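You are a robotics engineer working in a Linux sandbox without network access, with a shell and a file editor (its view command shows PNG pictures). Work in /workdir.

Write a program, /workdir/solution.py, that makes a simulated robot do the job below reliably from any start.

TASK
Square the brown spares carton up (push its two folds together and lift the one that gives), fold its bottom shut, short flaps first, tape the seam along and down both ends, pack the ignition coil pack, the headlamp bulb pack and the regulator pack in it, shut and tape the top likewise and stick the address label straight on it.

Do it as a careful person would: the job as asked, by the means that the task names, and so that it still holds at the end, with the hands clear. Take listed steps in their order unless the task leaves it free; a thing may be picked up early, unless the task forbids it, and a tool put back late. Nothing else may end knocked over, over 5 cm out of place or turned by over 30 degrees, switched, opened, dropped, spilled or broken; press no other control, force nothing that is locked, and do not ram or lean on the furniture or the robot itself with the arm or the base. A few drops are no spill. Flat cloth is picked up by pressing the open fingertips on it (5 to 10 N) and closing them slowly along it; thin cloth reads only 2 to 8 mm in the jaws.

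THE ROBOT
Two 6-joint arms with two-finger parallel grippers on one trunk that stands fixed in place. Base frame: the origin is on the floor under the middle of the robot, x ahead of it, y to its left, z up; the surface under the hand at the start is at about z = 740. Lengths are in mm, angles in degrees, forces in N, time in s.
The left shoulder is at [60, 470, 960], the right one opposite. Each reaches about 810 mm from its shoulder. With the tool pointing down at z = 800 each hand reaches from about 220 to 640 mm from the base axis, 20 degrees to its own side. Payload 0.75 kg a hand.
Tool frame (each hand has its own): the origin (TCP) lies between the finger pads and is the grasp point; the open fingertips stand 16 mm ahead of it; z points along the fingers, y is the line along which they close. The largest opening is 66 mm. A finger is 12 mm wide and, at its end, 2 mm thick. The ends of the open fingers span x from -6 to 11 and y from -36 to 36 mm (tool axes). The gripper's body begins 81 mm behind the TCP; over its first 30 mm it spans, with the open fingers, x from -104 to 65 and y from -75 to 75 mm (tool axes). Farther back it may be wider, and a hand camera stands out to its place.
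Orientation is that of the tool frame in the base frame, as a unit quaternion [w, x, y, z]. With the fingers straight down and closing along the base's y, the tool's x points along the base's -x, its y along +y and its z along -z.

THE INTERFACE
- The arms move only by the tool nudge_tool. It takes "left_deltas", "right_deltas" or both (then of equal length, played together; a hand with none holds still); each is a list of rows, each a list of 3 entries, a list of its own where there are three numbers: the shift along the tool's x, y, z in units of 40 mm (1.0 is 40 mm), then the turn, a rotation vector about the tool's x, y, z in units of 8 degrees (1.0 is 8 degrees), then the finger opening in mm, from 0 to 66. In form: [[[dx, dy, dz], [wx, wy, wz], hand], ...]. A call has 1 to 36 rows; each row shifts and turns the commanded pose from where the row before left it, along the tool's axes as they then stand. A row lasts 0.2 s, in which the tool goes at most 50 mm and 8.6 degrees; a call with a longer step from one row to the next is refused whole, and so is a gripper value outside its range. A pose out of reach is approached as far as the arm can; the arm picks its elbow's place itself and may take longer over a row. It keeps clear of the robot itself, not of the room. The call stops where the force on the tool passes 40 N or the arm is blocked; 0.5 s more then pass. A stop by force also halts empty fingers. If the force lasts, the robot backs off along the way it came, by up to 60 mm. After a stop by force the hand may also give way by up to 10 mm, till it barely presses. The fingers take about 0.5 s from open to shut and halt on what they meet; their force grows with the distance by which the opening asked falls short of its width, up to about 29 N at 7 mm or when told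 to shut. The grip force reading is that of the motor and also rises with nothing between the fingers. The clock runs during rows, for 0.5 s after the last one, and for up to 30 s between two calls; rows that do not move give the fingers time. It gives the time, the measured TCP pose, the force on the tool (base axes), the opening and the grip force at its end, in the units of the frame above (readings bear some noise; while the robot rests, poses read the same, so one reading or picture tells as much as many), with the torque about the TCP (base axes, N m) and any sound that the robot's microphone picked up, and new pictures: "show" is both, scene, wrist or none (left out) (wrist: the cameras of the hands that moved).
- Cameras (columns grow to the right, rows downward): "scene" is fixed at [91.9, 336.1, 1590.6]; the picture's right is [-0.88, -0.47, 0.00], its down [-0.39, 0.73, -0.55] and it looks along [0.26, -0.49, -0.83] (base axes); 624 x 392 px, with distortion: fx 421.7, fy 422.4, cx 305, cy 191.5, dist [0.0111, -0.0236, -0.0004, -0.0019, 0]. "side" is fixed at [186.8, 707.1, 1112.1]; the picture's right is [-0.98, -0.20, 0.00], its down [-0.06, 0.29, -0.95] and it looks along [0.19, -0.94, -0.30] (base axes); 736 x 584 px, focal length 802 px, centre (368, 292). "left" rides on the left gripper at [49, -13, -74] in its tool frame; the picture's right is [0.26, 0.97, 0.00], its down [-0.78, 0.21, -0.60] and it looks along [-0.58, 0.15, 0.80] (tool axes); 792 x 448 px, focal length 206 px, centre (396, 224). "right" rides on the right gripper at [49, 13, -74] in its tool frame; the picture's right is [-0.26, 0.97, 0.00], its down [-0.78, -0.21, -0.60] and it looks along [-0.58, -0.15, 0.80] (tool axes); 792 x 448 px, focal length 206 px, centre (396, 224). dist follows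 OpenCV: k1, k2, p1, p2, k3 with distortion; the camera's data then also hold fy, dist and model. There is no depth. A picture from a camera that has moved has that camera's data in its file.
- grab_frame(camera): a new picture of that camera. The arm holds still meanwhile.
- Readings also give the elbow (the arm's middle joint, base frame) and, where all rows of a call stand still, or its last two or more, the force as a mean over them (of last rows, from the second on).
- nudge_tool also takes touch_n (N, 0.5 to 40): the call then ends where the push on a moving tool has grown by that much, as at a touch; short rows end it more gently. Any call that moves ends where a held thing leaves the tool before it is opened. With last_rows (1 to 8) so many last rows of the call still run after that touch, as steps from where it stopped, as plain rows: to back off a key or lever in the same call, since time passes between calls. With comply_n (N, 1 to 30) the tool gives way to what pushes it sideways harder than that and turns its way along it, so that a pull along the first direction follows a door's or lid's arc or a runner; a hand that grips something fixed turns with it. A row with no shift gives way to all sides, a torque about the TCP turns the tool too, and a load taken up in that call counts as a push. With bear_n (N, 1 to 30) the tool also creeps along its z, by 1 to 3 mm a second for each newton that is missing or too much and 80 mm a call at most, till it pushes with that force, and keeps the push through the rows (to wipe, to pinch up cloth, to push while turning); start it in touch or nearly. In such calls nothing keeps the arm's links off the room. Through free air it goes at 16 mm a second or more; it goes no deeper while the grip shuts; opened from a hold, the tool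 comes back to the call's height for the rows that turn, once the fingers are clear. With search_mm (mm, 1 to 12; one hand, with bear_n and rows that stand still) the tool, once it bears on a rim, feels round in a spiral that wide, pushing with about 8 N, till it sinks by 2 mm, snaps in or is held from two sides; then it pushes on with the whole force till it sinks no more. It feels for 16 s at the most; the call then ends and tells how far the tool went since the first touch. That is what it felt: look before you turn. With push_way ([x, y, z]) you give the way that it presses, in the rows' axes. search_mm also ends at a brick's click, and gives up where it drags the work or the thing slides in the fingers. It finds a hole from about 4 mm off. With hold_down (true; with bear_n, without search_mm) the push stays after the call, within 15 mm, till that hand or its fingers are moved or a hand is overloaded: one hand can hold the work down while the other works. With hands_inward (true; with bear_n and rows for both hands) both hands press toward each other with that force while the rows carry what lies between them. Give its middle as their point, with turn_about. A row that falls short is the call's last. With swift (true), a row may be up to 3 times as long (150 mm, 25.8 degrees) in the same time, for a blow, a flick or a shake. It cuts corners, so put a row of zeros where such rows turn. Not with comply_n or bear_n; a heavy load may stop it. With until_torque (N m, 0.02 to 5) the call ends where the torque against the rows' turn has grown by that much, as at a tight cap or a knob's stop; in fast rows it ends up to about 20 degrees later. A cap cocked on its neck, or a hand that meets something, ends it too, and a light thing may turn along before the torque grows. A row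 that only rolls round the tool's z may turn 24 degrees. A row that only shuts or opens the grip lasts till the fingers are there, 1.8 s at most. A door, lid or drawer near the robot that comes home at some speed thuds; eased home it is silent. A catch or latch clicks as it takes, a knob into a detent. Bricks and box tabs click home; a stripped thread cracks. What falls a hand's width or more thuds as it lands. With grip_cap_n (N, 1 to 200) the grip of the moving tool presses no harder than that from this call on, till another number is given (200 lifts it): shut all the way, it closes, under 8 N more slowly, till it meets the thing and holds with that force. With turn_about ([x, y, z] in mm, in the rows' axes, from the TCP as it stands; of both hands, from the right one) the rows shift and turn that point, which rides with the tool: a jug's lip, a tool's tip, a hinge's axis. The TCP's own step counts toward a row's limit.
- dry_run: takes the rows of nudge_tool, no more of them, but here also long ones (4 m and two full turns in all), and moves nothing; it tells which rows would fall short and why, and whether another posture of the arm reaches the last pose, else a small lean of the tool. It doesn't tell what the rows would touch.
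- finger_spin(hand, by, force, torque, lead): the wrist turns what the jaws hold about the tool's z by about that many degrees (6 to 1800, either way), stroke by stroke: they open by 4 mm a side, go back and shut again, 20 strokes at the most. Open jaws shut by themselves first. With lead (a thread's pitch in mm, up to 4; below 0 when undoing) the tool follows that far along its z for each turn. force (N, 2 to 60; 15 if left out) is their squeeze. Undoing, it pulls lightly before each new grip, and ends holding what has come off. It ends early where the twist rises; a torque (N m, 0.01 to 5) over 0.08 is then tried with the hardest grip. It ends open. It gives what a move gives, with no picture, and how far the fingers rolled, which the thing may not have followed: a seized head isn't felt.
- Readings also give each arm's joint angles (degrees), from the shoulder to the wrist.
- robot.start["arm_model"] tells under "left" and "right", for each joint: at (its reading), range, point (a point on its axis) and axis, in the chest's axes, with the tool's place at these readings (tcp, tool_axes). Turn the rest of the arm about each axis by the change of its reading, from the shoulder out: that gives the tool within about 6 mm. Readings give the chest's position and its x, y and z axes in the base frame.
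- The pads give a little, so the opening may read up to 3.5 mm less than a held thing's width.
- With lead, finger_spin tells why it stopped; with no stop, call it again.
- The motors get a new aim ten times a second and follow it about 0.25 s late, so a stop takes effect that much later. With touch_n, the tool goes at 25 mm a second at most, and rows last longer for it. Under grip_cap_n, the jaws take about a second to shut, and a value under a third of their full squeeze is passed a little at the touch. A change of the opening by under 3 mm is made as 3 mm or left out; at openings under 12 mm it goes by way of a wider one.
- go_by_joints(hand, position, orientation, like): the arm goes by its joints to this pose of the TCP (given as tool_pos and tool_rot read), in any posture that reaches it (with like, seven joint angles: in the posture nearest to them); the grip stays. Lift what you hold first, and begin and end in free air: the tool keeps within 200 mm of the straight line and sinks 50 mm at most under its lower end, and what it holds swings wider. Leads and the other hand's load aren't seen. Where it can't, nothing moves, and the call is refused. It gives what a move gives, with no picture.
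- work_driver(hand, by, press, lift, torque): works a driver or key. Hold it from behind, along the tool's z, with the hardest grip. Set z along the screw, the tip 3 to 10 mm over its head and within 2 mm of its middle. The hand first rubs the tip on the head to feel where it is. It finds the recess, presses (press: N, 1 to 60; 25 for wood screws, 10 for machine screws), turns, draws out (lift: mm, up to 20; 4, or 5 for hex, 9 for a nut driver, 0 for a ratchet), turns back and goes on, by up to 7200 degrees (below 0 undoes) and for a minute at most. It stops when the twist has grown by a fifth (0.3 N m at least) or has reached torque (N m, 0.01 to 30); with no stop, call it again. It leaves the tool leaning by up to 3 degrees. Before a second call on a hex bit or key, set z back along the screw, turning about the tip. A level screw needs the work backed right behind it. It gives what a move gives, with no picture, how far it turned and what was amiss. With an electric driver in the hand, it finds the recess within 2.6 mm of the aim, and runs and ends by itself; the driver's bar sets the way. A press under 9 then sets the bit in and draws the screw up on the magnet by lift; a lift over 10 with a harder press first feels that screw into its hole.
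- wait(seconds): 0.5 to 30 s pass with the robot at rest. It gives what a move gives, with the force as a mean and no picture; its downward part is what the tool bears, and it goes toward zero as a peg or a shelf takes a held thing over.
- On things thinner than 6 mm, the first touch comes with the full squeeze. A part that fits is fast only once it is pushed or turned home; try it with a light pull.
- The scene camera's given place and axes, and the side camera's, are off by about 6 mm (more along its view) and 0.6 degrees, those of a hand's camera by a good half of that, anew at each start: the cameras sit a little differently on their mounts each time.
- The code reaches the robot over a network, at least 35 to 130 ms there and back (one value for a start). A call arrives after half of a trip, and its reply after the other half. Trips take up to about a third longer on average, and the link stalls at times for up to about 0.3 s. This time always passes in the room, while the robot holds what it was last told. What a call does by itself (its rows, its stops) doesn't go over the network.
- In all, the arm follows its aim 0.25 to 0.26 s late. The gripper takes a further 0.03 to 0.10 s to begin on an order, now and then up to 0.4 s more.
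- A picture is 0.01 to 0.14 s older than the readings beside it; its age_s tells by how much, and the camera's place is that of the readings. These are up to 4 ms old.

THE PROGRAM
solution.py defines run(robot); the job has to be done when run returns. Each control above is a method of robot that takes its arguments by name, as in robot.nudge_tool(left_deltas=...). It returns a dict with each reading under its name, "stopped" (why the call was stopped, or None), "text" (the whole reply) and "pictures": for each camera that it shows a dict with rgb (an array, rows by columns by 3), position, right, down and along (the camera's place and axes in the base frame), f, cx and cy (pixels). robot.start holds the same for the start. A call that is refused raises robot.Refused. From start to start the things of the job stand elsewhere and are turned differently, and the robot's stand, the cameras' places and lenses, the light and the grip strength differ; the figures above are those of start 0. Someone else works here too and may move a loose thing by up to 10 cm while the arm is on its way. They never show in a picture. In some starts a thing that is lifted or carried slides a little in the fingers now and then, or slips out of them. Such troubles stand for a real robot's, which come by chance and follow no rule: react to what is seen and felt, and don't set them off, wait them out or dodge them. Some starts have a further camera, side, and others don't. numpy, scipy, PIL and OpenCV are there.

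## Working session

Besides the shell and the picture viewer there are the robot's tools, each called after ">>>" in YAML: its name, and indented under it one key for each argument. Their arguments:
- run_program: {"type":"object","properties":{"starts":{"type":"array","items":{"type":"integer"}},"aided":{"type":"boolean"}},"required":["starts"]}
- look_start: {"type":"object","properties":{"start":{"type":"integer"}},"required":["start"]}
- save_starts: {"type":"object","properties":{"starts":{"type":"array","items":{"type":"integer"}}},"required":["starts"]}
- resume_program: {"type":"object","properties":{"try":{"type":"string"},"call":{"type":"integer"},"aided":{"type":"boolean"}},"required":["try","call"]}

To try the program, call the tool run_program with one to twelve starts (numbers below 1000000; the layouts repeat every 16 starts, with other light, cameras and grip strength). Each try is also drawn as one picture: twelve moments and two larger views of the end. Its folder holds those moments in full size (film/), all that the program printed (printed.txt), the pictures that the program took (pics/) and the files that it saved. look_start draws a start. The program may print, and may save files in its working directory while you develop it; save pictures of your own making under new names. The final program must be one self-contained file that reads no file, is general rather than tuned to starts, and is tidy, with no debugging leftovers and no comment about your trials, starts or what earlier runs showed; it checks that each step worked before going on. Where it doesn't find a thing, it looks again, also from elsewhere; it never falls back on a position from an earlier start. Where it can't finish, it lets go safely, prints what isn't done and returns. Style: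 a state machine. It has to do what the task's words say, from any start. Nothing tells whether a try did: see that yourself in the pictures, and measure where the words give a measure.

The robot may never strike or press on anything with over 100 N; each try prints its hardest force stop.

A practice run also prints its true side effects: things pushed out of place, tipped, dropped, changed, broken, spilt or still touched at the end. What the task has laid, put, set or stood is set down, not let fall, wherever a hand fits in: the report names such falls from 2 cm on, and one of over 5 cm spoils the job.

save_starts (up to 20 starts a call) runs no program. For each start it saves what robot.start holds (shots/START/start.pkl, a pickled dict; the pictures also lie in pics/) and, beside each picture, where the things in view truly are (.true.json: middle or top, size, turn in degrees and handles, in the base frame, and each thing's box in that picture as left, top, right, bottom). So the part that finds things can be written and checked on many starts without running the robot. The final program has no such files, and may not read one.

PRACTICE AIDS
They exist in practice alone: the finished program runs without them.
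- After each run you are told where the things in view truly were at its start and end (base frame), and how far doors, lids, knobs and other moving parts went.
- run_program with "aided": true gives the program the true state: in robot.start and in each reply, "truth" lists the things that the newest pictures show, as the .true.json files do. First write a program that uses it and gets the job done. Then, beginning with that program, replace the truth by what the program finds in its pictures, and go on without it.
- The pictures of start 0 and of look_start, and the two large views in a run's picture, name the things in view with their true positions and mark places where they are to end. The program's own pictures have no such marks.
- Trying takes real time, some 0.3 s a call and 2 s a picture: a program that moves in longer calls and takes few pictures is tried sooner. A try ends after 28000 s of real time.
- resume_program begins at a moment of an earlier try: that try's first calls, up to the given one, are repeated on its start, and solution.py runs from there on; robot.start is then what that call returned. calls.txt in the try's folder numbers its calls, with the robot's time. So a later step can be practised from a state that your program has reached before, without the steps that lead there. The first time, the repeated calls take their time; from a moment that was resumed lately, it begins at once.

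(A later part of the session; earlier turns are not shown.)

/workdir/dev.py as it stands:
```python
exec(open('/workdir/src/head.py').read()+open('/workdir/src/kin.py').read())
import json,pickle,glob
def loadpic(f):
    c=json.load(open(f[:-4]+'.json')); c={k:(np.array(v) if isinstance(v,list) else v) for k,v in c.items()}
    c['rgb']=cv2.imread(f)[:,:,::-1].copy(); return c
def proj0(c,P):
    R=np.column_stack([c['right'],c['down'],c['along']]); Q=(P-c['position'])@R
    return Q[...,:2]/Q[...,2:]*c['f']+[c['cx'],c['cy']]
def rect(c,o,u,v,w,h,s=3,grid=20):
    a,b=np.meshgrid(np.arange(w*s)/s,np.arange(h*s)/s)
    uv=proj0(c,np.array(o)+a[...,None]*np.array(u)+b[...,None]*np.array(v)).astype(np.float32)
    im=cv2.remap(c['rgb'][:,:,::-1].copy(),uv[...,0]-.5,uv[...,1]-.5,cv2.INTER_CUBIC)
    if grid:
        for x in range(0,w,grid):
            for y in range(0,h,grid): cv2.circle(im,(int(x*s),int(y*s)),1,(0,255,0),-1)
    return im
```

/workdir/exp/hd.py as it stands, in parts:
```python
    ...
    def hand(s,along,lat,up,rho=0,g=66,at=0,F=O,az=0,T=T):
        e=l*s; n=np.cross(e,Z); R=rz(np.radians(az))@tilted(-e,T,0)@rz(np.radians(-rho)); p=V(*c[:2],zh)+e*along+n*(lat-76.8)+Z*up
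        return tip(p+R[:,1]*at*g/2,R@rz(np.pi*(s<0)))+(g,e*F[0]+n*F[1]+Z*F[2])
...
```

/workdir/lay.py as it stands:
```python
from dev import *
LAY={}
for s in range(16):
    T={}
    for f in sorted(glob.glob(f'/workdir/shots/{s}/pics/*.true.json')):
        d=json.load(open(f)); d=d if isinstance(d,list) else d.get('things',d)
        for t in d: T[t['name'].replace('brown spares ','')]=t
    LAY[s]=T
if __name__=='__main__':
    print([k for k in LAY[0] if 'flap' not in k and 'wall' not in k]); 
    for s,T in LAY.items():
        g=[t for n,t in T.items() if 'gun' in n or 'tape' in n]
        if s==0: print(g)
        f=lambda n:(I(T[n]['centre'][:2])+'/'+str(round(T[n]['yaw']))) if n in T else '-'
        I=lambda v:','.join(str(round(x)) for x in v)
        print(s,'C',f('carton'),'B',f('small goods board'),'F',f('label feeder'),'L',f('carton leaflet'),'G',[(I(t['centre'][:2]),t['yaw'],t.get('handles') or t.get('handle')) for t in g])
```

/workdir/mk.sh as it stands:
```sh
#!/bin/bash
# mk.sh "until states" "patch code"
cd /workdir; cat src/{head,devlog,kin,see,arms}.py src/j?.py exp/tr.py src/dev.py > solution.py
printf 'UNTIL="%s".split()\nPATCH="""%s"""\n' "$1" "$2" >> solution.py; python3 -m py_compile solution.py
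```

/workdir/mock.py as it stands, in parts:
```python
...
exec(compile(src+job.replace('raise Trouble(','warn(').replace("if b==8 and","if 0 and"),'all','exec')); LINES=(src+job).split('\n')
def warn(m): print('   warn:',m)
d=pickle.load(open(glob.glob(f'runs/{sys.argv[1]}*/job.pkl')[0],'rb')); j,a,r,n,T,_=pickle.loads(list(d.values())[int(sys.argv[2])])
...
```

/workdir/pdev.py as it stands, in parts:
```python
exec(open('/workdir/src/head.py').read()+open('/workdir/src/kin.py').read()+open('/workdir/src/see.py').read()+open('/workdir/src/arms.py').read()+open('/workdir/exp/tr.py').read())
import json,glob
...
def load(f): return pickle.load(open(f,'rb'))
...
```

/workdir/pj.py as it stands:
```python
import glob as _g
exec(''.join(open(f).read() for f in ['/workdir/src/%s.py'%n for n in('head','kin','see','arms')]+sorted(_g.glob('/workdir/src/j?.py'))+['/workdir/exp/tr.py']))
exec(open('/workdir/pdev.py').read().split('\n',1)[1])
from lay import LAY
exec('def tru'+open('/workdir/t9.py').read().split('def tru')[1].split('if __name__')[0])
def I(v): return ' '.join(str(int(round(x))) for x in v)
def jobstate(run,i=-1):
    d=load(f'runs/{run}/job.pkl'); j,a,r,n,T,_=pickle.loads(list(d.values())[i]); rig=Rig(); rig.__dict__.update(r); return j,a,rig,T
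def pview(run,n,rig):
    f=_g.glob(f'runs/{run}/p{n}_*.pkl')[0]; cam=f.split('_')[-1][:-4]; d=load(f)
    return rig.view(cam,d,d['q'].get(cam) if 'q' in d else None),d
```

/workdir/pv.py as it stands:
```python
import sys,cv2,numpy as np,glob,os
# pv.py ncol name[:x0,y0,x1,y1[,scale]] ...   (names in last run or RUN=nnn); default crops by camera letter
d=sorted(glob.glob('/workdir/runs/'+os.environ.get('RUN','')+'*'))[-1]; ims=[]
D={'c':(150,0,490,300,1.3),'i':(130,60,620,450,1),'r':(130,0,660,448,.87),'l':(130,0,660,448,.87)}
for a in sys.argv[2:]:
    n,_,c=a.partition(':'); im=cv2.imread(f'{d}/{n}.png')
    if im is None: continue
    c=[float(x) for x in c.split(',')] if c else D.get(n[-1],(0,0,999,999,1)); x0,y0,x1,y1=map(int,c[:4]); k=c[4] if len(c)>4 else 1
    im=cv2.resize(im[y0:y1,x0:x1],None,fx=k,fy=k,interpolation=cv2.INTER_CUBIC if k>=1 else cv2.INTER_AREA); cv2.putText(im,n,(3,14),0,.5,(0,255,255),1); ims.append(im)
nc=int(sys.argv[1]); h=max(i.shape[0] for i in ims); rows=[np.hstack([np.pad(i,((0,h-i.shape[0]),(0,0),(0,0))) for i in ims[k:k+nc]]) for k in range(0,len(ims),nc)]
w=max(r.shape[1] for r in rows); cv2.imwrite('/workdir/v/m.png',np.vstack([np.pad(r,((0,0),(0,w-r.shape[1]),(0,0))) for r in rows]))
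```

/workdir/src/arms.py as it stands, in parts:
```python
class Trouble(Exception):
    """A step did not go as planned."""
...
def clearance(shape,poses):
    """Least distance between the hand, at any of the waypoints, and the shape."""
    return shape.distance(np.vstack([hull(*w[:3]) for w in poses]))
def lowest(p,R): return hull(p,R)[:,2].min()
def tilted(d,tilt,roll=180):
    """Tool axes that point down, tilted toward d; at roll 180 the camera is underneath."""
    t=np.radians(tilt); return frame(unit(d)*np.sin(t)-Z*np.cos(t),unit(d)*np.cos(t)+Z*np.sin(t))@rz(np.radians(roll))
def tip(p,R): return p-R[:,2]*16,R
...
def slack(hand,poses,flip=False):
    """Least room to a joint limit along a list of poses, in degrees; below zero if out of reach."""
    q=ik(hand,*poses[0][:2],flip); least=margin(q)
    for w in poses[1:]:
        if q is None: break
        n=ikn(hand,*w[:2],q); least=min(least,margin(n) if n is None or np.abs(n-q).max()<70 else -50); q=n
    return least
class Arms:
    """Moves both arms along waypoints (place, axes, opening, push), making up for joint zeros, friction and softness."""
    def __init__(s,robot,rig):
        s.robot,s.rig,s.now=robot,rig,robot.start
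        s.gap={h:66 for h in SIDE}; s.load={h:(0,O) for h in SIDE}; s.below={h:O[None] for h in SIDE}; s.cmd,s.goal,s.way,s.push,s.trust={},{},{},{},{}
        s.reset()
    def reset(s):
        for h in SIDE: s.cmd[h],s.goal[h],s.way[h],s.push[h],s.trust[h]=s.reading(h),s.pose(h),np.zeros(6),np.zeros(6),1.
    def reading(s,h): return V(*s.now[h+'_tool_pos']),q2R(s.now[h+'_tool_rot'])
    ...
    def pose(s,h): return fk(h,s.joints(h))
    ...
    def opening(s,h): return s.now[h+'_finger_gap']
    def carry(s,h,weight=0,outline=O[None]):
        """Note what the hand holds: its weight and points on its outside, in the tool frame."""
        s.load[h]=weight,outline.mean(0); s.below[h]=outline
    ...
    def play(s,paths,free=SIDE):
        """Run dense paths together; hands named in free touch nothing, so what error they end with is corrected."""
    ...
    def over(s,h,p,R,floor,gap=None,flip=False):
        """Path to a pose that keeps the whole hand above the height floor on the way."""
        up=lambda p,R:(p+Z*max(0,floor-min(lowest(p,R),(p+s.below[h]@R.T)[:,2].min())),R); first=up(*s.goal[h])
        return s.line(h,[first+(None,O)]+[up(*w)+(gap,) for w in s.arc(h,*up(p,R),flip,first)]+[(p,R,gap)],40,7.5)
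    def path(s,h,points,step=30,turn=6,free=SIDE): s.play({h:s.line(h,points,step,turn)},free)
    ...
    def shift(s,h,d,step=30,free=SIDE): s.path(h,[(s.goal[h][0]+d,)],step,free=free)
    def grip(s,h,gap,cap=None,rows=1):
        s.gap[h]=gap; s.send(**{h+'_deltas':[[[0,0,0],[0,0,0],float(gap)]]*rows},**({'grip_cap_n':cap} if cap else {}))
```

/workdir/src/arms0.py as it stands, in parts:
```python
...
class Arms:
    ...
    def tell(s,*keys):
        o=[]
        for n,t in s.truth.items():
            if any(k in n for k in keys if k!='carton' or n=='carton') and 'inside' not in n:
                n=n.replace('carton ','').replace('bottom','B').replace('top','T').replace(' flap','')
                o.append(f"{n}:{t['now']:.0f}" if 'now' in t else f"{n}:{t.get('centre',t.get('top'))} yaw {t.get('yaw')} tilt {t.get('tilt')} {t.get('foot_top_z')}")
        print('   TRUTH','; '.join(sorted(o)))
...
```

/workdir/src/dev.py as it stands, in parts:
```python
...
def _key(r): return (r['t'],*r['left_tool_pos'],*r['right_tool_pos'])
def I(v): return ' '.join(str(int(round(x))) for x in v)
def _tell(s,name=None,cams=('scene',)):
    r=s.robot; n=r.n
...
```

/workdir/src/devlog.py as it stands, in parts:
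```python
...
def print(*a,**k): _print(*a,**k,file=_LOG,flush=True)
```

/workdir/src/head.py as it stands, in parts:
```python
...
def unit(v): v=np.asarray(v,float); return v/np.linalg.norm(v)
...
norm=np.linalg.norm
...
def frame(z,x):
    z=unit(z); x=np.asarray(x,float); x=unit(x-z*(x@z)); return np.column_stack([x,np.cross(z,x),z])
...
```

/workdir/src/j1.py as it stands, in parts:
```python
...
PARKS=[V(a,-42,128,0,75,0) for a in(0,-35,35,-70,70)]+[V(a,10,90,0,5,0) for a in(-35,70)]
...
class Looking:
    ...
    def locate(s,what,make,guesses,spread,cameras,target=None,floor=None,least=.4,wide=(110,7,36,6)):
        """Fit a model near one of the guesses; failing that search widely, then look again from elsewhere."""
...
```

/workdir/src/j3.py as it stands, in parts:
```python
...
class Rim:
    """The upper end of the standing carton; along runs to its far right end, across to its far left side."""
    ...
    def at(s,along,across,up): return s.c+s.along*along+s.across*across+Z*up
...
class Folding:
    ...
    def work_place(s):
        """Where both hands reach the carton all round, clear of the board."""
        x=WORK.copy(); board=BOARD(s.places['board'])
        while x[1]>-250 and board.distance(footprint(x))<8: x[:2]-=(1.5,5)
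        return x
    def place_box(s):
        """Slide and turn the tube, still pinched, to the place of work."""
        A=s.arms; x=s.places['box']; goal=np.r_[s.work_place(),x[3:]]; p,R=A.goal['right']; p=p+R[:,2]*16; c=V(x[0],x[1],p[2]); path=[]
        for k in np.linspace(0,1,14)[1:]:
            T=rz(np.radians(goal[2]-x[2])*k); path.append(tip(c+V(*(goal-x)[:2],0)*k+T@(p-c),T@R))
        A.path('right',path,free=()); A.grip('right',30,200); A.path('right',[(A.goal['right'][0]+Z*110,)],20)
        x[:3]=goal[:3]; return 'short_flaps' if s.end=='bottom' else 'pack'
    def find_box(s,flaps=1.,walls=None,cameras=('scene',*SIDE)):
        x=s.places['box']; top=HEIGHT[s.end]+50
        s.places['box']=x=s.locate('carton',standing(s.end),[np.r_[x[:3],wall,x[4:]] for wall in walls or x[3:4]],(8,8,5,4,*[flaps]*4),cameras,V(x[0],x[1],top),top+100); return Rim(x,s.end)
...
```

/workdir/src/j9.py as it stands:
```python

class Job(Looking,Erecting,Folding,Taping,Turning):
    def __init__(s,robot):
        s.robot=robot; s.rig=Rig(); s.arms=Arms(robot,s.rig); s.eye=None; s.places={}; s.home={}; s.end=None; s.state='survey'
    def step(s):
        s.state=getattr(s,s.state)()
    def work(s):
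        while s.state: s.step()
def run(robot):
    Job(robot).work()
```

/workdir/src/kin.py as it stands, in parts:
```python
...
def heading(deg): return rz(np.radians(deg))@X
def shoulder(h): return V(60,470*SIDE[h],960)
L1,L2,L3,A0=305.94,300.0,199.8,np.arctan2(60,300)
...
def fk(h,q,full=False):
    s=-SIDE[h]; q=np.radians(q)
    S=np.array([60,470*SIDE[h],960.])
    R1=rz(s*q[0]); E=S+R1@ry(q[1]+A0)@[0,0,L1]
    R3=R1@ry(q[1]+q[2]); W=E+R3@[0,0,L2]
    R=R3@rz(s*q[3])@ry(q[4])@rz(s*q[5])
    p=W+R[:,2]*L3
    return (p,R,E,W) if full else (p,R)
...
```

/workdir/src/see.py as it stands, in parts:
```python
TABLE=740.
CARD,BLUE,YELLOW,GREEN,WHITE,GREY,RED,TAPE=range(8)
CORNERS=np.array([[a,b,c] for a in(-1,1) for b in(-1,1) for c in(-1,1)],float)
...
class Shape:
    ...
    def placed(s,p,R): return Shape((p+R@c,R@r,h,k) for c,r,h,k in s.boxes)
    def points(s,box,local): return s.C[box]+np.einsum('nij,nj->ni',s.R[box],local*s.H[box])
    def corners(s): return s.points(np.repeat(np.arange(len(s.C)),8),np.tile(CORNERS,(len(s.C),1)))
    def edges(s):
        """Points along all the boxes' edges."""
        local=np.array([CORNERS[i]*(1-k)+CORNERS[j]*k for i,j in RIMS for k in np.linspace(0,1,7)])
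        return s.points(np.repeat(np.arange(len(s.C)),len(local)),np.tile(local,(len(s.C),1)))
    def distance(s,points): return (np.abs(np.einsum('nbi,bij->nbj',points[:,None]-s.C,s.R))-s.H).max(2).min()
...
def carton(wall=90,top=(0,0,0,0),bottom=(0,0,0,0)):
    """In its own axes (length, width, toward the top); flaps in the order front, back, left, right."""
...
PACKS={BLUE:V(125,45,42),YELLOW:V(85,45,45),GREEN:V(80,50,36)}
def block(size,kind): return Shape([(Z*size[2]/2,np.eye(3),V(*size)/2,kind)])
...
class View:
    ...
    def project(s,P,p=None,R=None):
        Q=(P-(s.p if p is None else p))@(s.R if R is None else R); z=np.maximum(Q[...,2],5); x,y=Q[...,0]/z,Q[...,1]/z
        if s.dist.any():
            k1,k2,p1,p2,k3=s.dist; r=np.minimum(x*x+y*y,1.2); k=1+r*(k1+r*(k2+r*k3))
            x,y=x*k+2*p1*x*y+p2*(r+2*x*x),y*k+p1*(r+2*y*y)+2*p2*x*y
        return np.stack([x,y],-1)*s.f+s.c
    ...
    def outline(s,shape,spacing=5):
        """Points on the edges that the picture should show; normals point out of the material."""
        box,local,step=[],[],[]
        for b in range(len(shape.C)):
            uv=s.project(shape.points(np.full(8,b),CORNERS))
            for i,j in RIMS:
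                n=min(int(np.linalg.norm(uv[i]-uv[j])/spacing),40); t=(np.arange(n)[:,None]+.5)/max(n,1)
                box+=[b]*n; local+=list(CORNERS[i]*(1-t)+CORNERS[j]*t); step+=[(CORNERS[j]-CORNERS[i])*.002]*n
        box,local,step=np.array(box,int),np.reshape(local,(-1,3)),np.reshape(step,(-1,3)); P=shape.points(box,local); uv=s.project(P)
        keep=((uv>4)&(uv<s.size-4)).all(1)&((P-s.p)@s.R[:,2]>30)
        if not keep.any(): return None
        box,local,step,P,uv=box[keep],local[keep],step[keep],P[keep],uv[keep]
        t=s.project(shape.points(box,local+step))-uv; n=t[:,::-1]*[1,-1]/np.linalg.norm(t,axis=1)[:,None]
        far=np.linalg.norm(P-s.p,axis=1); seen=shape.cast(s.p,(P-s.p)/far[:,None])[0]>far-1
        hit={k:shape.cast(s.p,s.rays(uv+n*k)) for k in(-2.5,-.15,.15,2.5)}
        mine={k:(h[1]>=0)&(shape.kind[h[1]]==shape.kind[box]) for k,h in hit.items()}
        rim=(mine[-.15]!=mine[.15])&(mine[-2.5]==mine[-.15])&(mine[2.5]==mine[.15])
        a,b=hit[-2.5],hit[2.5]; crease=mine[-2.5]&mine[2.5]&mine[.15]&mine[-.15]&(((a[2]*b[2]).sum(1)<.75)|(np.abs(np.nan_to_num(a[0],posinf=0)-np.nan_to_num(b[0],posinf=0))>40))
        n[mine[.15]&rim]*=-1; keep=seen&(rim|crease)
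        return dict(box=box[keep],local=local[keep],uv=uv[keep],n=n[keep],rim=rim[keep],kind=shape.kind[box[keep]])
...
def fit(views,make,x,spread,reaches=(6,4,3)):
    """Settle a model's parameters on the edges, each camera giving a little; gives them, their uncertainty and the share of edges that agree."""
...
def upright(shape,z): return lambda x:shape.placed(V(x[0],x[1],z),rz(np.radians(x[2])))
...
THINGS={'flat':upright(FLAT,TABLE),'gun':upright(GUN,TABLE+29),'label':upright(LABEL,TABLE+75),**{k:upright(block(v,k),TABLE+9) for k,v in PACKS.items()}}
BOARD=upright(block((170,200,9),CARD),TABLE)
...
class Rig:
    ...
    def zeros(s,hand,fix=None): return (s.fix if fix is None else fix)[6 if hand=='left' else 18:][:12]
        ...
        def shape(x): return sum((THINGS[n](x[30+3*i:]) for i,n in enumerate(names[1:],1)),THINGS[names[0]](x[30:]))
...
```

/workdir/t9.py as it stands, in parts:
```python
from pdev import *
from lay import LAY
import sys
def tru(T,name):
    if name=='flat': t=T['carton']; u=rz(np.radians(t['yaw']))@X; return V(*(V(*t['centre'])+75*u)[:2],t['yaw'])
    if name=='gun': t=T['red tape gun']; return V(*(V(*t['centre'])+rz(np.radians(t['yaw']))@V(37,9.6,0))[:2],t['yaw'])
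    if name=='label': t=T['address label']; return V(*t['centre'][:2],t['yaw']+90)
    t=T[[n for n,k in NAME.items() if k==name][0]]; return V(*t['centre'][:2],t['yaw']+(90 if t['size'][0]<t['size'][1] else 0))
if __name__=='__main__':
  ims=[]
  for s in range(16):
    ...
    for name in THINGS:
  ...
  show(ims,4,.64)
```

```bash
cd /workdir; sed -i '$ d' src/j5.py; cat > src/j6.py <<'E'

STOWAGE={BLUE:(-31,6,747,18),YELLOW:(25,22,747,0),GREEN:(-3,18,792,0)}
def pack_grasp(kind,x,z,hold,up=0,push=None):
    """Waypoint for a pack at x that stands on the level z; hold is the hand's tilt and how far ahead and how deep its fingertips are."""
    d=heading(x[2]); return tip(V(x[0],x[1],z+PACKS[kind][2]-hold[2]+up)+d*hold[1],tilted(d,hold[0]))+(None,push)
def pack_in_hand(kind,hold):
    """The held pack in the tool frame."""
    G=tilted(X,hold[0]).T; return block(PACKS[kind],kind).placed(Z*16-G@V(hold[1],0,PACKS[kind][2]-hold[2]),G)
def grasp_room(hand,kind,x,z,hold,things):
    """The least of the joints' slack and the hand's clearance on the way down to a pack."""
    poses=[pack_grasp(kind,x,z,hold,up) for up in(60,30,0)]; room=slack(hand,poses)
    return room if room<5 else min(room,clearance(things,[w[:2]+(PACKS[kind][1]+10,) for w in poses]))
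class Packing:
    """Putting the packs into the carton."""
    def level(s,x): return TABLE+9*(BOARD(s.places['board']).distance(V(x[0],x[1],TABLE+1)[None])<0)
    def lying_pack(s,kind,x): return upright(block(PACKS[kind],kind),s.level(x))(x)
    def around(s,kind):
        """What stands round a pack."""
        things=STAND+upright(FEEDER,TABLE)(s.places['label'])+THINGS['label'](s.places['label'])+upright(block((227,157,178),CARD),TABLE)(s.places['box'])
        return sum((s.lying_pack(k,s.places[k]) for k in s.unpacked if k!=kind),things+THINGS['gun'](s.places['gun']))
    def grasps(s,hand,kind,x):
        """Room, place and hold of each way in which the hand could take the pack at x."""
        holds=[V(20,STOWAGE[kind][3],13)] if hand=='right' else [V(tilt,0,20) for tilt in(15,25,35)]; things=s.around(kind)
        return [(grasp_room(hand,kind,x+Z*way,s.level(x),hold,things),x+Z*way,hold) for hold in holds for way in(0,180)]
    def relay(s,kind):
        """The left hand's best grasp and the place to which it can bring the pack for the right hand."""
        x=s.places[kind]; things=s.around(kind); board=BOARD(s.places['board']); size=PACKS[kind]; plans=[]
        first=[g for g in s.grasps('left',kind,x) if g[0]>4]
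        for y in (V(a,b,yaw) for a in range(290,500,20) for b in range(-130,171,20) for yaw in range(-160,180,20)):
            z=s.level(y); hold=V(20,STOWAGE[kind][3],13)
            if slack('right',[pack_grasp(kind,y,z,hold,60)])<8: continue
            outline=s.lying_pack(kind,y).edges(); middle=upright(block((50,size[1],1),kind),TABLE)(y).corners()
            if outline[:,0].min()<265 or (board.distance(outline)<6 if z==TABLE else any(s.level(p)==TABLE for p in middle)): continue
            room=min(things.distance(outline)-4,grasp_room('right',kind,y,z,hold,things))
            if room>4: plans+=[(min(room,g[0]+4,grasp_room('left',kind,y+Z*way,z,g[2],things),15)-norm(y[:2]-x[:2])/200,g,y+Z*way) for g in first for way in(0,180)]
        if not plans or (best:=max(plans,key=lambda plan:plan[0]))[0]<2: raise Trouble('there is no place to pass a pack on')
        print('relay',round(best[0]),I(best[1][1]),best[1][2],I(best[2])); return *best[1][1:],best[2]
    def pick(s,hand,kind,x,hold):
        """Look again from above, then take the pack and lift it; false if it has been moved."""
        A=s.arms; z=s.level(x); gap=min(66,PACKS[kind][1]+16); other='left' if hand=='right' else 'right'
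        A.play({hand:A.over(hand,*pack_grasp(kind,x,z,hold,60)[:2],940,gap),other:A.over(other,*fk(other,PARKS[0]),940)})
        s.places[kind]=seen=s.locate('pack',lambda x:s.lying_pack(kind,x),[x],(8,8,6),('scene',hand),V(x[0],x[1],z+20),940); s.tell('k0',('scene',hand))
        if norm(seen[:2]-x[:2])>12 or abs(seen[2]-x[2])>10: return False
        A.path(hand,[pack_grasp(kind,seen,z,hold,30)+()],15); A.path(hand,[pack_grasp(kind,seen,z,hold,18)]); A.path(hand,[pack_grasp(kind,seen,z,hold)],8); A.grip(hand,0,12); s.tell()
        if abs(A.opening(hand)+1.5-PACKS[kind][1])>4: raise Trouble('the pack is not in the fingers')
        A.carry(hand,1.2,pack_in_hand(kind,hold).corners()); A.shift(hand,Z*60,15); return True
    def find_held(s,hand,kind,hold):
        """How the pack now sits in the fingers."""
        view=s.view(hand); pose=s.arms.pose(hand)
        hold,_,share=max((fit([view],lambda x:pack_in_hand(kind,x).placed(*pose),hold+d,(6,6,4),(10,7,4,3)) for d in(O,X*8,-X*8,Y*8,-Y*8)),key=lambda f:f[2])
        print('   held',s.robot.n,np.round(hold,1),np.round(_,1),round(share,2))
        if share<.3: raise Trouble('the pack is not in the hand')
        return hold
    def set_down(s,hand,kind,x,z,hold):
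        A=s.arms; A.path(hand,[pack_grasp(kind,x,z,hold,5),pack_grasp(kind,x,z,hold,-1,-Z*3)],4,free=()); s.tell('k2',('scene',hand))
        A.carry(hand); A.grip(hand,PACKS[kind][1]+9,200,2)
    def pack(s):
        """Take the next pack: with the right hand if it can, else the left hand passes it on."""
        if not s.unpacked: return 'short_flaps'
        A=s.arms; kind=s.unpacked[0]; room,x,hold=max(s.grasps('right',kind,s.places[kind]),key=lambda g:g[0])
        if room>4: return 'stow' if s.pick('right',kind,x,hold) else 'pack'
        x,hold,goal=s.relay(kind); z=s.level(goal)
        if s.pick('left',kind,x,hold):
            A.play({'left':A.over('left',*pack_grasp(kind,goal,z,hold,25)[:2],808)}); hold=s.find_held('left',kind,hold); s.set_down('left',kind,goal,z,hold)
            A.path('left',[pack_grasp(kind,goal,z,hold,60,O)],15); s.places[kind]=goal
        return 'pack'
    def stow(s):
        """Lower the pack into the carton; the hand goes in upright and tilts once its camera is past the flap."""
        A=s.arms; h='right'; kind=s.unpacked[0]; along,across,z,ahead=STOWAGE[kind]; hold=V(20,ahead,13); rim=Rim(s.places['box'],s.end); old=rim.c
        place=lambda along,across:V(*rim.at(along,across,0)[:2],rim.yaw+90)
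        entry=lambda high:pack_grasp(kind,place(max(along,-15),across-6),high,hold-X*8,0,O)
        A.play({h:A.over(h,*entry(945)[:2],930)}); hold=s.find_held(h,kind,hold); rim=s.find_box(3); s.tell('k1',('scene',h))
        if norm(rim.c-old)>25: return 'stow'
        hold[0]=np.clip(hold[0],17,24); A.path(h,[entry(935)]); A.path(h,[entry(870)],15); A.path(h,[entry(z+45)],10,free=()); s.tell('k3',('scene','side'))
        A.path(h,[pack_grasp(kind,place(along,across),z,hold,20)],8,3,free=()); s.set_down(h,kind,place(along,across),z,hold)
        A.path(h,[pack_grasp(kind,place(along,across),z,hold,20,O),entry(z+45),entry(945)],12,3,free=()); s.tell('k4',('scene',h))
        s.unpacked.pop(0); return 'pack'
E
sed -i 's/class Job(Looking,Erecting,Folding,Taping,Turning)/class Job(Looking,Erecting,Folding,Taping,Turning,Packing)/; s/s.home={};/s.unpacked=list(PACKS);/' src/j9.py
cat > o14.py <<'E'
from pj import *
L=load('lay.pkl')
class S(Packing,Folding): pass
for k in range(16):
    s=S(); s.places={a:V(*b) for a,b in L[k].items()}; b=s.places[1]; c=np.mean([L[k][i][:2] for i in(2,3)],0); s.places['board']=V(*(c+(b[:2]-c)*.37),b[2]); s.places['box']=s.work_place(); s.unpacked=[1,2,3]
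    print('#',k,I(s.places['box']))
    for kind in(1,2,3):
        t=time.process_time(); room=max(g[0] for g in s.grasps('right',kind,s.places[kind]))
        if room>4: print('  direct',round(room))
        else:
            try: s.relay(kind)
            except Trouble as e: print(e)
        s.unpacked.pop(0)
print(time.process_time()-t)
E
python3 o14.py | paste - - - - | cut -c1-230
```

```text
# 0 378 -180 -45	relay 5 332 198 0 [25.  0. 20.] 470 -30 300	  direct 21	  direct 9
# 1 378 -180 -45	relay 14 372 278 6 [15.  0. 20.] 350 50 20	relay 14 339 166 -84 [15.  0. 20.] 330 50 0	relay 13 429 176 -84 [35.  0. 20.] 410 50 240
# 2 378 -180 -45	relay 6 395 219 -2 [15.  0. 20.] 450 10 0	  direct 9	relay 15 435 109 -92 [15.  0. 20.] 350 90 60
# 3 378 -180 -45	relay 12 382 248 0 [15.  0. 20.] 330 30 0	relay 15 337 140 -90 [15.  0. 20.] 330 50 0	relay 14 427 140 -90 [15.  0. 20.] 430 30 260
# 4 378 -180 -45	relay 14 370 322 -14 [15.  0. 20.] 350 70 60	relay 14 300 229 -104 [15.  0. 20.] 310 110 80	relay 14 387 207 -104 [15.  0. 20.] 330 90 40
# 5 378 -180 -45	relay 14 398 261 -6 [15.  0. 20.] 430 10 260	relay 14 342 158 -96 [15.  0. 20.] 350 50 20	relay 14 431 149 -96 [15.  0. 20.] 350 50 20
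# 6 378 -180 -45	relay 12 332 248 0 [15.  0. 20.] 330 30 0	  direct 9	relay 15 377 140 90 [15.  0. 20.] 310 110 80
# 7 378 -180 -45	relay 14 340 198 82 [15.  0. 20.] 350 50 20	relay 14 441 138 -8 [15.  0. 20.] 390 50 40	relay 14 453 227 -8 [15.  0. 20.] 390 50 40
# 8 378 -180 -45	relay 12 346 240 -7 [15.  0. 20.] 330 30 0	  direct 11	relay 15 378 127 -97 [15.  0. 20.] 310 110 60
# 9 378 -180 -45	relay 6 393 215 -8 [35.  0. 20.] 490 -30 280	  direct 12	relay 15 422 102 -98 [15.  0. 20.] 350 90 60
# 10 366 -220 -45	relay 12 372 110 15 [15.  0. 20.] 330 90 220	relay 15 356 -6 -75 [25.  0. 20.] 350 -10 -40	  direct 10
# 11 378 -180 -45	relay 9 337 222 -3 [15.  0. 20.] 430 10 240	  direct 16	relay 15 375 112 -93 [15.  0. 20.] 350 90 60
# 12 378 -180 -45	relay 2 378 177 3 [35.  0. 20.] 490 -30 0	  direct 19	relay 12 430 72 -87 [25.  0. 20.] 430 50 40
# 13 378 -180 -45	relay 2 391 176 -10 [25.  0. 20.] 490 -10 260	  direct 21	  direct 11
# 14 378 -180 -45	relay 12 382 248 0 [15.  0. 20.] 330 30 0	relay 15 337 140 -90 [15.  0. 20.] 330 50 0	relay 14 427 140 -90 [15.  0. 20.] 430 30 260
# 15 378 -180 -45	relay 14 428 263 -25 [15.  0. 20.] 330 50 300	relay 14 341 184 -115 [15.  0. 20.] 310 70 60	relay 14 422 146 -115 [15.  0. 20.] 350 50 20
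3.5866402099999988			
```

```bash
cd /workdir; python3 - <<'E'
f='/workdir/src/j6.py'; s=open(f).read()
s=s.replace("STOWAGE={BLUE:(-31,6,747,18),YELLOW:(25,22,747,0),GREEN:(-3,18,792,0)}","AHEAD={BLUE:18,YELLOW:0,GREEN:0}; SLOTS=((-31,747),(25,747),(-3,792))")
s=s.replace("STOWAGE[kind][3]","AHEAD[kind]").replace("along,across,z,ahead=STOWAGE[kind]; hold=V(20,ahead,13);","along,z=SLOTS[-len(s.unpacked)]; across=23-AHEAD[kind]; hold=V(20,AHEAD[kind],13);")
s=s.replace("""        if not plans or (best:=max(plans,key=lambda plan:plan[0]))[0]<2: raise Trouble('there is no place to pass a pack on')
        print('relay',round(best[0]),I(best[1][1]),best[1][2],I(best[2])); return *best[1][1:],best[2]""","""        if plans and (best:=max(plans,key=lambda plan:plan[0]))[0]>1.5: print('relay',round(best[0]),I(best[1][1]),best[1][2],I(best[2])); return *best[1][1:],best[2]""")
s=s.replace("""        x,hold,goal=s.relay(kind); z=s.level(goal)
""","""        if not (plan:=s.relay(kind)):
            if s.unpacked!=list(PACKS): raise Trouble('there is no place to pass a pack on')
            s.unpacked[:2]=YELLOW,BLUE; return 'pack'
        x,hold,goal=plan; z=s.level(goal)
""").replace("pack_grasp(kind,seen,z,hold,30)+()","pack_grasp(kind,seen,z,hold,30)")
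open(f,'w').write(s)
f='/workdir/mock.py'; s=open(f).read()
s=s.replace("def warn(m)","def I(v): return ' '.join(str(int(round(x))) for x in v)\ndef warn(m)"); open(f,'w').write(s)
E
python3 mock.py 092 -1 pack 12 "JOB.unpacked=[1,2,3]" | grep -v 'not in the fingers'; ./mk.sh 'short_flaps' "JOB.unpacked=[1,2,3]"
```

```text
relay 12 375 107 15 [15.  0. 20.] 330 90 220
pack calls 10 t 19 {'left': 33, 'jump': 8, 'stand': 74, 'right': 50}
pack calls 16 t 30 {'right': 13, 'jump': 11, 'stand': 51, 'left': 43}
stow calls 24 t 47 {'right': 11, 'jump': 18, 'stand': 57}
relay 15 358 -9 -76 [25.  0. 20.] 350 -10 -40
pack calls 34 t 63 {'left': 30, 'jump': 11, 'stand': 41, 'right': 50}
pack calls 40 t 73 {'right': 16, 'jump': 7, 'stand': 54, 'left': 40}
stow calls 48 t 89 {'right': 22, 'jump': 8, 'stand': 81}
pack | if room>4: return 'stow' if s.pick('right',kind,x,hold) else 'pack'
pick | A.play({hand:A.over(hand,*pack_grasp(kind,x,z,hold,60)[:2],940,gap),other:A.over(other,*fk(other,PARKS[0]),940)})
over | return s.line(h,[first+(None,O)]+[up(*w)+(gap,) for w in s.arc(h,*up(p,R),flip,first)]+[(p,R,gap)],40,7.5)
arc | if q0 is None or margin(q1)<0: raise Trouble(f'the {h} hand cannot reach {np.round(p)}')
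Trouble('the right hand cannot reach [446.   9. 958.]')
```

```bash
cd /workdir; python3 - <<'E'
f='/workdir/src/arms.py'; s=open(f).read()
s=s.replace("""class Arms:""",'''def spare_reach(hand,p,R): return L1+L2-norm(p-R[:,2]*L3-shoulder(hand))
class Arms:''')
s=s.replace("""        up=lambda p,R:(p+Z*max(0,floor-min(lowest(p,R),(p+s.below[h]@R.T)[:,2].min())),R); first=up(*s.goal[h])
""","""        def up(p,R):
            rise=floor-min(lowest(p,R),(p+s.below[h]@R.T)[:,2].min()); p=p+Z*max(0,rise)
            return p+unit((shoulder(h)+R[:,2]*L3-p)*[1,1,0])*max(0,8-spare_reach(h,p,R))*1.2*(rise>0),R
        first=up(*s.goal[h])
""")
open(f,'w').write(s)
f='/workdir/src/j6.py'; s=open(f).read()
s=s.replace("room=slack(hand,poses)\n","room=min(slack(hand,poses),spare_reach(hand,*poses[0][:2])-4)\n")
s=s.replace("if slack('right',[pack_grasp(kind,y,z,hold,60)])<8: continue","if spare_reach('right',*pack_grasp(kind,y,z,hold,60)[:2])<8: continue")
open(f,'w').write(s)
E
sed -i 's/            try: s.relay(kind)/            if not s.relay(kind): print("NONE")/; /except Trouble/d' o14.py; python3 o14.py | paste - - - - | cut -c1-230 | sed 's/\[.*\]//'; python3 mock.py 092 -1 pack 12 "JOB.unpacked=[1,2,3]" | grep -v 'not in the fingers'; ./mk.sh 'short_flaps' "JOB.unpacked=[1,2,3]"
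```

```text
# 0 378 -180 -45	relay 5 332 198 0  470 -30 300	  direct 21	  direct 9
# 1 378 -180 -45	relay 14 372 278 6  410 50 240
# 2 378 -180 -45	relay 6 395 219 -2  350 90 60
# 3 378 -180 -45	relay 12 382 248 0  430 30 260
# 4 378 -180 -45	relay 14 370 322 -14  330 90 40
# 5 378 -180 -45	relay 14 398 261 -6  350 50 20
# 6 378 -180 -45	relay 12 332 248 0  310 110 80
# 7 378 -180 -45	relay 14 340 198 82  390 50 40
# 8 378 -180 -45	relay 12 346 240 -7  310 110 60
# 9 378 -180 -45	relay 6 393 215 -8  350 90 60
# 10 366 -220 -45	relay 12 372 110 15  350 -10 -40	  direct 10
# 11 378 -180 -45	relay 9 337 222 -3  350 90 60
# 12 378 -180 -45	relay 2 378 177 3  430 50 40
# 13 378 -180 -45	relay 2 391 176 -10  490 -10 260	  direct 21	  direct 11
# 14 378 -180 -45	relay 12 382 248 0  430 30 260
# 15 378 -180 -45	relay 14 428 263 -25  350 50 20
3.7068321050000037			
relay 12 375 107 15 [15.  0. 20.] 330 90 220
pack calls 10 t 19 {'left': 33, 'jump': 8, 'stand': 74, 'right': 50}
pack calls 16 t 30 {'right': 13, 'jump': 8, 'stand': 51, 'left': 43}
stow calls 24 t 46 {'right': 19, 'jump': 7, 'stand': 57}
relay 15 358 -9 -76 [25.  0. 20.] 350 -10 -40
pack calls 34 t 62 {'left': 30, 'jump': 11, 'stand': 41, 'right': 50}
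pack calls 40 t 72 {'right': 16, 'jump': 7, 'stand': 54, 'left': 40}
stow calls 48 t 89 {'right': 22, 'jump': 8, 'stand': 81}
pack calls 54 t 97 {'right': 10, 'jump': 7, 'stand': 99, 'left': 50}
stow calls 62 t 111 {'right': 17, 'jump': 7, 'stand': 87}
pack calls 62 t 111 {}
short_flaps calls 68 t 127 {'left': 19, 'jump': 5, 'stand': 23, 'right': 26}
crease_short calls 83 t 160 {'left': 44, 'jump': 11, 'stand': 29, 'right': 26}
long_flaps calls 87 t 171 {'left': 8, 'jump': 8, 'stand': 63, 'right': 32}
```

>>> resume_program:
  try: "092_start10"
  call: 248
  aided: true

```text
start 10: the program ran to its end; ended at 543 s after 129 calls; force stops 0; side effects: none; picture: runs/093_start10/film.png
truly, at the start (base frame, mm): brown spares carton middle [472.0, -208.0, 742.0], turned -94.0 degrees; ignition coil pack middle [372.0, 110.0, 770.0], turned -75.0 degrees; brown spares carton inside top [428.0, -205.0, 818.0], turned -94.0 degrees; headlamp bulb pack middle [356.0, -6.0, 771.0], turned -75.0 degrees; regulator pack middle [443.0, 17.0, 767.0], turned -75.0 degrees; address label middle [567.0, 110.0, 815.0], turned -80.0 degrees; brown spares carton back bottom flap middle [374.0, -352.0, 751.0], turned to 0.0 degrees (shut 90.0, open 0.0); small goods board middle [389.0, 44.0, 744.0], turned -75.0 degrees; brown spares carton front bottom flap middle [384.0, -202.0, 742.0], turned to 0.0 degrees (shut 90.0, open 0.0); brown spares carton back wall middle [463.0, -358.0, 751.0], turned to 178.0 degrees (shut 90.0, open 0.0); brown spares carton left bottom flap middle [390.0, -168.0, 748.0], turned to 0.0 degrees (shut 90.0, open 0.0); brown spares carton left wall middle [475.0, -173.0, 748.0], turned to 2.0 degrees (shut 90.0,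 open 0.0); brown spares carton back top flap middle [551.0, -364.0, 751.0], turned to 0.0 degrees (shut 90.0, open 0.0); brown spares carton front top flap middle [561.0, -214.0, 742.0], turned to 0.0 degrees (shut 90.0, open 0.0); brown spares carton left top flap middle [559.0, -179.0, 748.0], turned to 0.0 degrees (shut 90.0, open 0.0); label feeder middle [593.0, 115.0, 777.0], turned -80.0 degrees
truly, at the end (base frame, mm): brown spares carton middle [319.0, -254.0, 792.0], turned 134.0 degrees; ignition coil pack middle [359.0, -173.0, 767.0], turned 134.0 degrees; headlamp bulb pack middle [406.0, -203.0, 769.0], turned 44.0 degrees; regulator pack middle [384.0, -183.0, 808.0], turned -136.0 degrees; address label middle [567.0, 110.0, 815.0], turned -80.0 degrees; brown spares carton back top flap middle [425.0, -142.0, 881.0], turned to 0.3 degrees (shut 90.0, open 0.0); brown spares carton front top flap middle [319.0, -254.0, 881.0], turned to -0.4 degrees (shut 90.0, open 0.0); brown spares carton right top flap middle [294.0, -118.0, 877.0], turned to -0.0 degrees (shut 90.0, open 0.0); brown spares carton left top flap middle [450.0, -278.0, 877.0], turned to 0.0 degrees (shut 90.0, open 0.0); brown spares carton back wall middle [425.0, -142.0, 792.0], turned to 92.5 degrees (shut 90.0, open 0.0); brown spares carton right wall middle [294.0, -118.0, 792.0], turned to 87.5 degrees (shut 90.0, open 0.0); brown spares carton left wall middle [450.0, -278.0, 792.0], turned to 87.5 degrees (shut 90.0, open 0.0); brown spares carton back bottom flap middle [398.0, -169.0, 742.0], turned to 90.0 degrees (shut 90.0, open 0.0); brown spares carton front bottom flap middle [347.0, -227.0, 742.0], turned to 90.3 degrees (shut 90.0, open 0.0); brown spares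 carton right bottom flap middle [322.0, -144.0, 746.0], turned to 89.9 degrees (shut 90.0, open 0.0); brown spares carton left bottom flap middle [422.0, -252.0, 746.0], turned to 90.0 degrees (shut 90.0, open 0.0)
truly, parts that move: brown spares carton back bottom flap turns from 90 (shut) to 0 (open) degrees: 0 at the start, 0 to 90.5 on the way, 90 at the end; brown spares carton front bottom flap turns from 90 (shut) to 0 (open) degrees: 0 at the start, 0 to 90.4 on the way, 90.3 at the end; brown spares carton back wall turns from 90 (shut) to 0 (open) degrees: 178 at the start, 92.5 to 178 on the way, 92.5 at the end; brown spares carton left bottom flap turns from 90 (shut) to 0 (open) degrees: 0 at the start, 0 to 94.4 on the way, 90 at the end; brown spares carton left wall turns from 90 (shut) to 0 (open) degrees: 2 at the start, 2 to 87.5 on the way, 87.5 at the end; brown spares carton back top flap turns from 90 (shut) to 0 (open) degrees: 0 at the start, -0.9 to 1.7 on the way, 0.3 at the end; brown spares carton front top flap turns from 90 (shut) to 0 (open) degrees: 0 at the start, -0.8 to 0 on the way, -0.4 at the end; brown spares carton left top flap turns from 90 (shut) to 0 (open) degrees: 0 at the start, 0 to 0 on the way, 0 at the end
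```

```bash
cd /workdir; cut -c1-200 runs/093_*/log.txt | sed 's/ B [-0-9/]* T [-0-9/]* |/ |/; s/hz 1.00 th 88//' | grep -v 'T k0'; python3 pv.py 3 k1r k2r k4r
```

```text
resumed (np.float64(0.39999999999997726), '/workdir/runs/092_start10/job.pkl')
== pack call 248 t=400 real=0
relay 12 375 107 15 [15.  0. 20.] 330 90 220
   found 251 [375.8, 106.9, 14.8] [1. 1.] 0.86
   T  c 364 -215 792 l 135/0  | l e 1 0 0 f 0 0 0 g45 r e -2 1 0 f 0 -1 0 g30
   held 261 [11.6 -0.5 19.6] [0.2 1.  1.1] 0.71
   T k2 c 364 -215 792 l 135/0  | l e -1 0 0 f 0 0 -3 g45 r e -3 1 -1 f 0 -1 0 g30
== pack call 266 t=425 real=29
   found 269 [329.6, 89.2, 400.3] [1.2 1.2] 0.9
   T  c 364 -215 792 l 135/-0  | l e -5 3 -2 f -1 1 2 g54 r e -2 -1 -8 f -1 -2 4 g45
== stow call 277 t=438 real=43
   held 279 [18.5 34.1 21.1] [1.  1.9 1.1] 0.7
   found 282 [366.4, -217.9, -44.9, 91.3, -1.2, 5.0, -0.3, -6.2] [1.1 1.3] 0.47
   T k1 c 364 -215 792 l 135/0  | l e -5 3 -2 f -1 1 3 g54 r e -1 -4 1 f 0 0 -2 g45
   T k3 c 372 -207 792 l 135/0  ro 317 -31 -72 gt 11 109 8 | l e -5 3 -2 f -1 1 3 g54 r e 0 2 0 f 0 -2 1 g45
   T k2 c 375 -199 792 l 135/0  ro 321 -38 -72 gt 9 99 8 | l e -5 3 -2 f -1 1 4 g54 r e 10 2 13 f 2 5 -19 g45
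   T k4 c 375 -199 792 l 135/0  | l e -5 3 -3 f -1 1 4 g54 r e 3 -2 0 f -2 0 0 g54
== pack call 295 t=458 real=77
relay 15 358 -9 -76 [25.  0. 20.] 350 -10 -40
   found 300 [358.4, -4.2, -76.6] [1. 1.] 0.86
   T  c 374 -199 792 l 135/-0  | l e -1 1 -2 f 0 0 1 g44 r e -4 -1 -3 f -1 -2 1 g54
   held 310 [25.7 -2.5 21. ] [0.3 1.  1. ] 0.83
   T k2 c 374 -199 792 l 135/-0  | l e 1 2 -1 f -1 0 -3 g44 r e -4 -1 -3 f -1 -2 2 g54
== pack call 315 t=481 real=107
   found 318 [350.4, -10.0, -39.3] [1.1 1. ] 0.74
   T  c 375 -199 792 l 135/-0  | l e -4 1 -3 f -1 2 3 g54 r e 0 0 -4 f 0 0 1 g44
== stow call 326 t=494 real=121
   held 328 [20.  -0.7 16. ] [0.3 1.  1. ] 0.68
   found 331 [375.8, -205.8, -45.7, 93.1, 1.8, 1.3, -3.5, -1.6] [1.2 1.4] 0.57
   T k1 c 375 -199 792 l 135/-0  | l e -4 0 -3 f -2 2 4 g54 r e 1 -2 2 f 0 0 -2 g44
   T k3 c 375 -199 792 l 135/0  | l e -4 0 -4 f -2 2 5 g54 r e -1 2 2 f 1 0 -2 g44
   T k2 c 375 -199 792 l 135/0  | l e -4 1 -4 f -2 2 5 g54 r e 3 1 4 f 0 0 -8 g44
   T k4 c 372 -198 792 l 134/-0  | l e -4 1 -4 f -2 2 5 g54 r e -2 0 -1 f 0 0 1 g54
== pack call 344 t=514 real=153
   found 349 [444.8, 19.0, 102.8] [1.1 1. ] 0.69
   T  c 372 -198 792 l 134/0  | l e 0 1 -2 f -1 1 2 g54 r e -1 0 -5 f -1 -2 3 g49
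== stow call 357 t=526 real=166
   held 359 [18.8 -0.4 17.6] [0.3 1.1 1. ] 0.52
   found 362 [374.4, -203.7, -46.0, 93.1, 0.8, 1.1, -3.3, -2.3] [1.2 1.3] 0.53
   T k1 c 372 -198 792 l 134/-0  | l e 1 1 -2 f -1 1 2 g54 r e 0 -3 3 f 0 0 -2 g49
   T k3 c 372 -198 792 l 134/0  | l e 1 1 -1 f -1 1 1 g54 r e 0 2 2 f 1 0 -2 g49
   T k2 c 372 -198 792 l 134/0  | l e 1 1 -1 f -1 1 1 g54 r e -1 0 -1 f -1 -2 -1 g49
   T k4 c 372 -198 792 l 134/0  | l e 1 1 -1 f 0 1 0 g54 r e 0 0 0 f -1 -1 1 g59
== pack call 375 t=542 real=193
== short_flaps call 375 t=542 real=193
== end call 377 t=542 real=193
```

View /workdir/v/m.png

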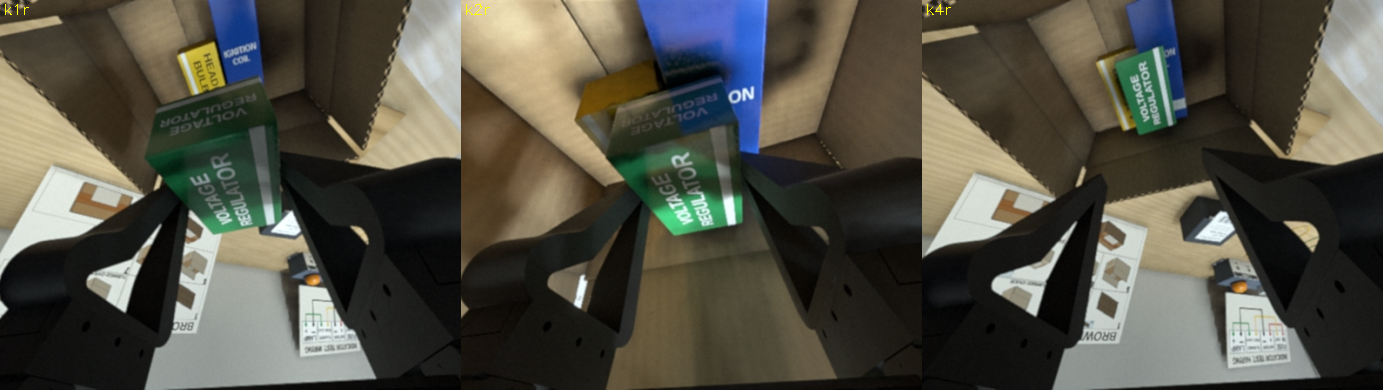

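```bash
cd /workdir
cat >> pj.py <<'E'
def overlay(v,shape,im=None,col=(0,255,255)):
    im=np.ascontiguousarray(v.rgb[:,:,::-1]).copy() if im is None else im; o=v.outline(shape,4)
    if o is not None:
        for u in o['uv']: cv2.circle(im,tuple(np.int32(u)),1,col,-1)
    return im
E
python3 - <<'E'
from pj import *
j,a,rig,T=jobstate('093_start10'); ims=[]
v,d=pview('093_start10',279,rig); pose=fk('right',d['q']['right']+rig.zeros('right')[:6])
im=overlay(v,pack_in_hand(1,V(18.5,34.1,21.1)).placed(*pose)); im=overlay(v,pack_in_hand(1,V(18.5,18,21.1)).placed(*pose),im,(0,0,255)); cv2.imwrite('v/m.png',im)
t=[t for t in d['truth'] if 'ignition' in t['name']][0]; print(t['centre'],t['yaw'],t['tilt'],pose[0]+pose[1][:,2]*16,pose[1][:,2]*100)
v,d=pview('093_start10',269,rig); t=[t for t in d['truth'] if 'ignition' in t['name']][0]; print(t['centre'],t['yaw'],t['tilt'])
E
```

```text
[355.0, -205.0, 978.0] 135.0 7 [ 366.1 -200.9  975. ] [ 14.1  15.8 -97.7]
[328.0, 94.0, 770.0] 130.0 0
```

View /workdir/v/m.png

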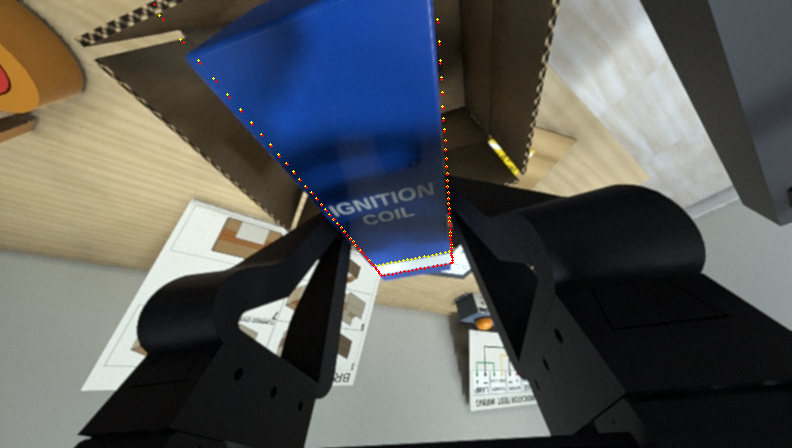

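```bash
cd /workdir; python3 - <<'E'
f='/workdir/src/see.py'; s=open(f).read()
s=s.replace("""            uv=s.project(shape.points(np.full(8,b),CORNERS))
""","""            P=shape.points(np.full(8,b),CORNERS); uv=s.project(P); depth=np.maximum((P-s.p)@s.R[:,2],45)
""").replace("t=(np.arange(n)[:,None]+.5)/max(n,1)\n","t=(np.arange(n)[:,None]+.5)/max(n,1); t=t*depth[i]/(t*depth[i]+(1-t)*depth[j])\n")
open(f,'w').write(s)
E
python3 - <<'E'
from pj import *
j,a,rig,T=jobstate('093_start10')
for n,kind,hold in((279,1,V(20,18,21)),(328,2,V(20,0,16)),(359,3,V(20,0,17))):
    v,d=pview('093_start10',n,rig); pose=fk('right',d['q']['right']+rig.zeros('right')[:6]); sc,_=pview('093_start10',n+1,rig)
    t=[t for t in d['truth'] if ('ignition','headlamp','regulator')[kind-1] in t['name']][0]; c=V(*t['centre'])+V(2,-4,0); G=pose[1]@tilted(X,20).T; e=G.T@(pose[0]+pose[1][:,2]*16-c); print('truth',e[0].round(1),(PACKS[kind][2]/2-e[2]).round(1))
    for views in([v],[v,sc]):
        print(*[f"{I(f[0])} {f[2]:.2f} |" for dd in(O,X*8,-X*8,Y*8,-Y*8,Z*8) for f in[fit(views,lambda x:pack_in_hand(kind,x).placed(*pose),hold+dd,(6,6,4),(10,7,4,3))]])
E
```

```text
truth 12.5 22.3
18 17 24 0.60 | 26 17 18 0.35 | 19 12 23 0.52 | 20 34 22 0.76 | 20 8 22 0.33 | 19 12 24 0.52 |
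18 17 24 0.61 | 25 17 18 0.37 | 16 15 23 0.51 | 22 28 20 0.64 | 19 12 23 0.58 | 18 14 24 0.56 |
truth 0.6 17.6
20 -1 16 0.68 | 20 -1 16 0.69 | 14 0 13 0.43 | 19 0 16 0.31 | 23 -7 16 0.29 | 20 -1 17 0.69 |
20 -1 16 0.67 | 20 -1 16 0.67 | 14 0 13 0.45 | 18 1 16 0.34 | 23 -6 17 0.36 | 20 -1 17 0.68 |
truth 1.2 19.4
19 0 18 0.58 | 20 -3 18 0.38 | 19 0 18 0.58 | 16 7 20 0.35 | 20 -3 18 0.41 | 21 -3 19 0.38 |
19 0 18 0.62 | 20 -3 18 0.49 | 19 0 18 0.63 | 16 7 20 0.41 | 20 -3 18 0.50 | 22 -2 19 0.46 |
```

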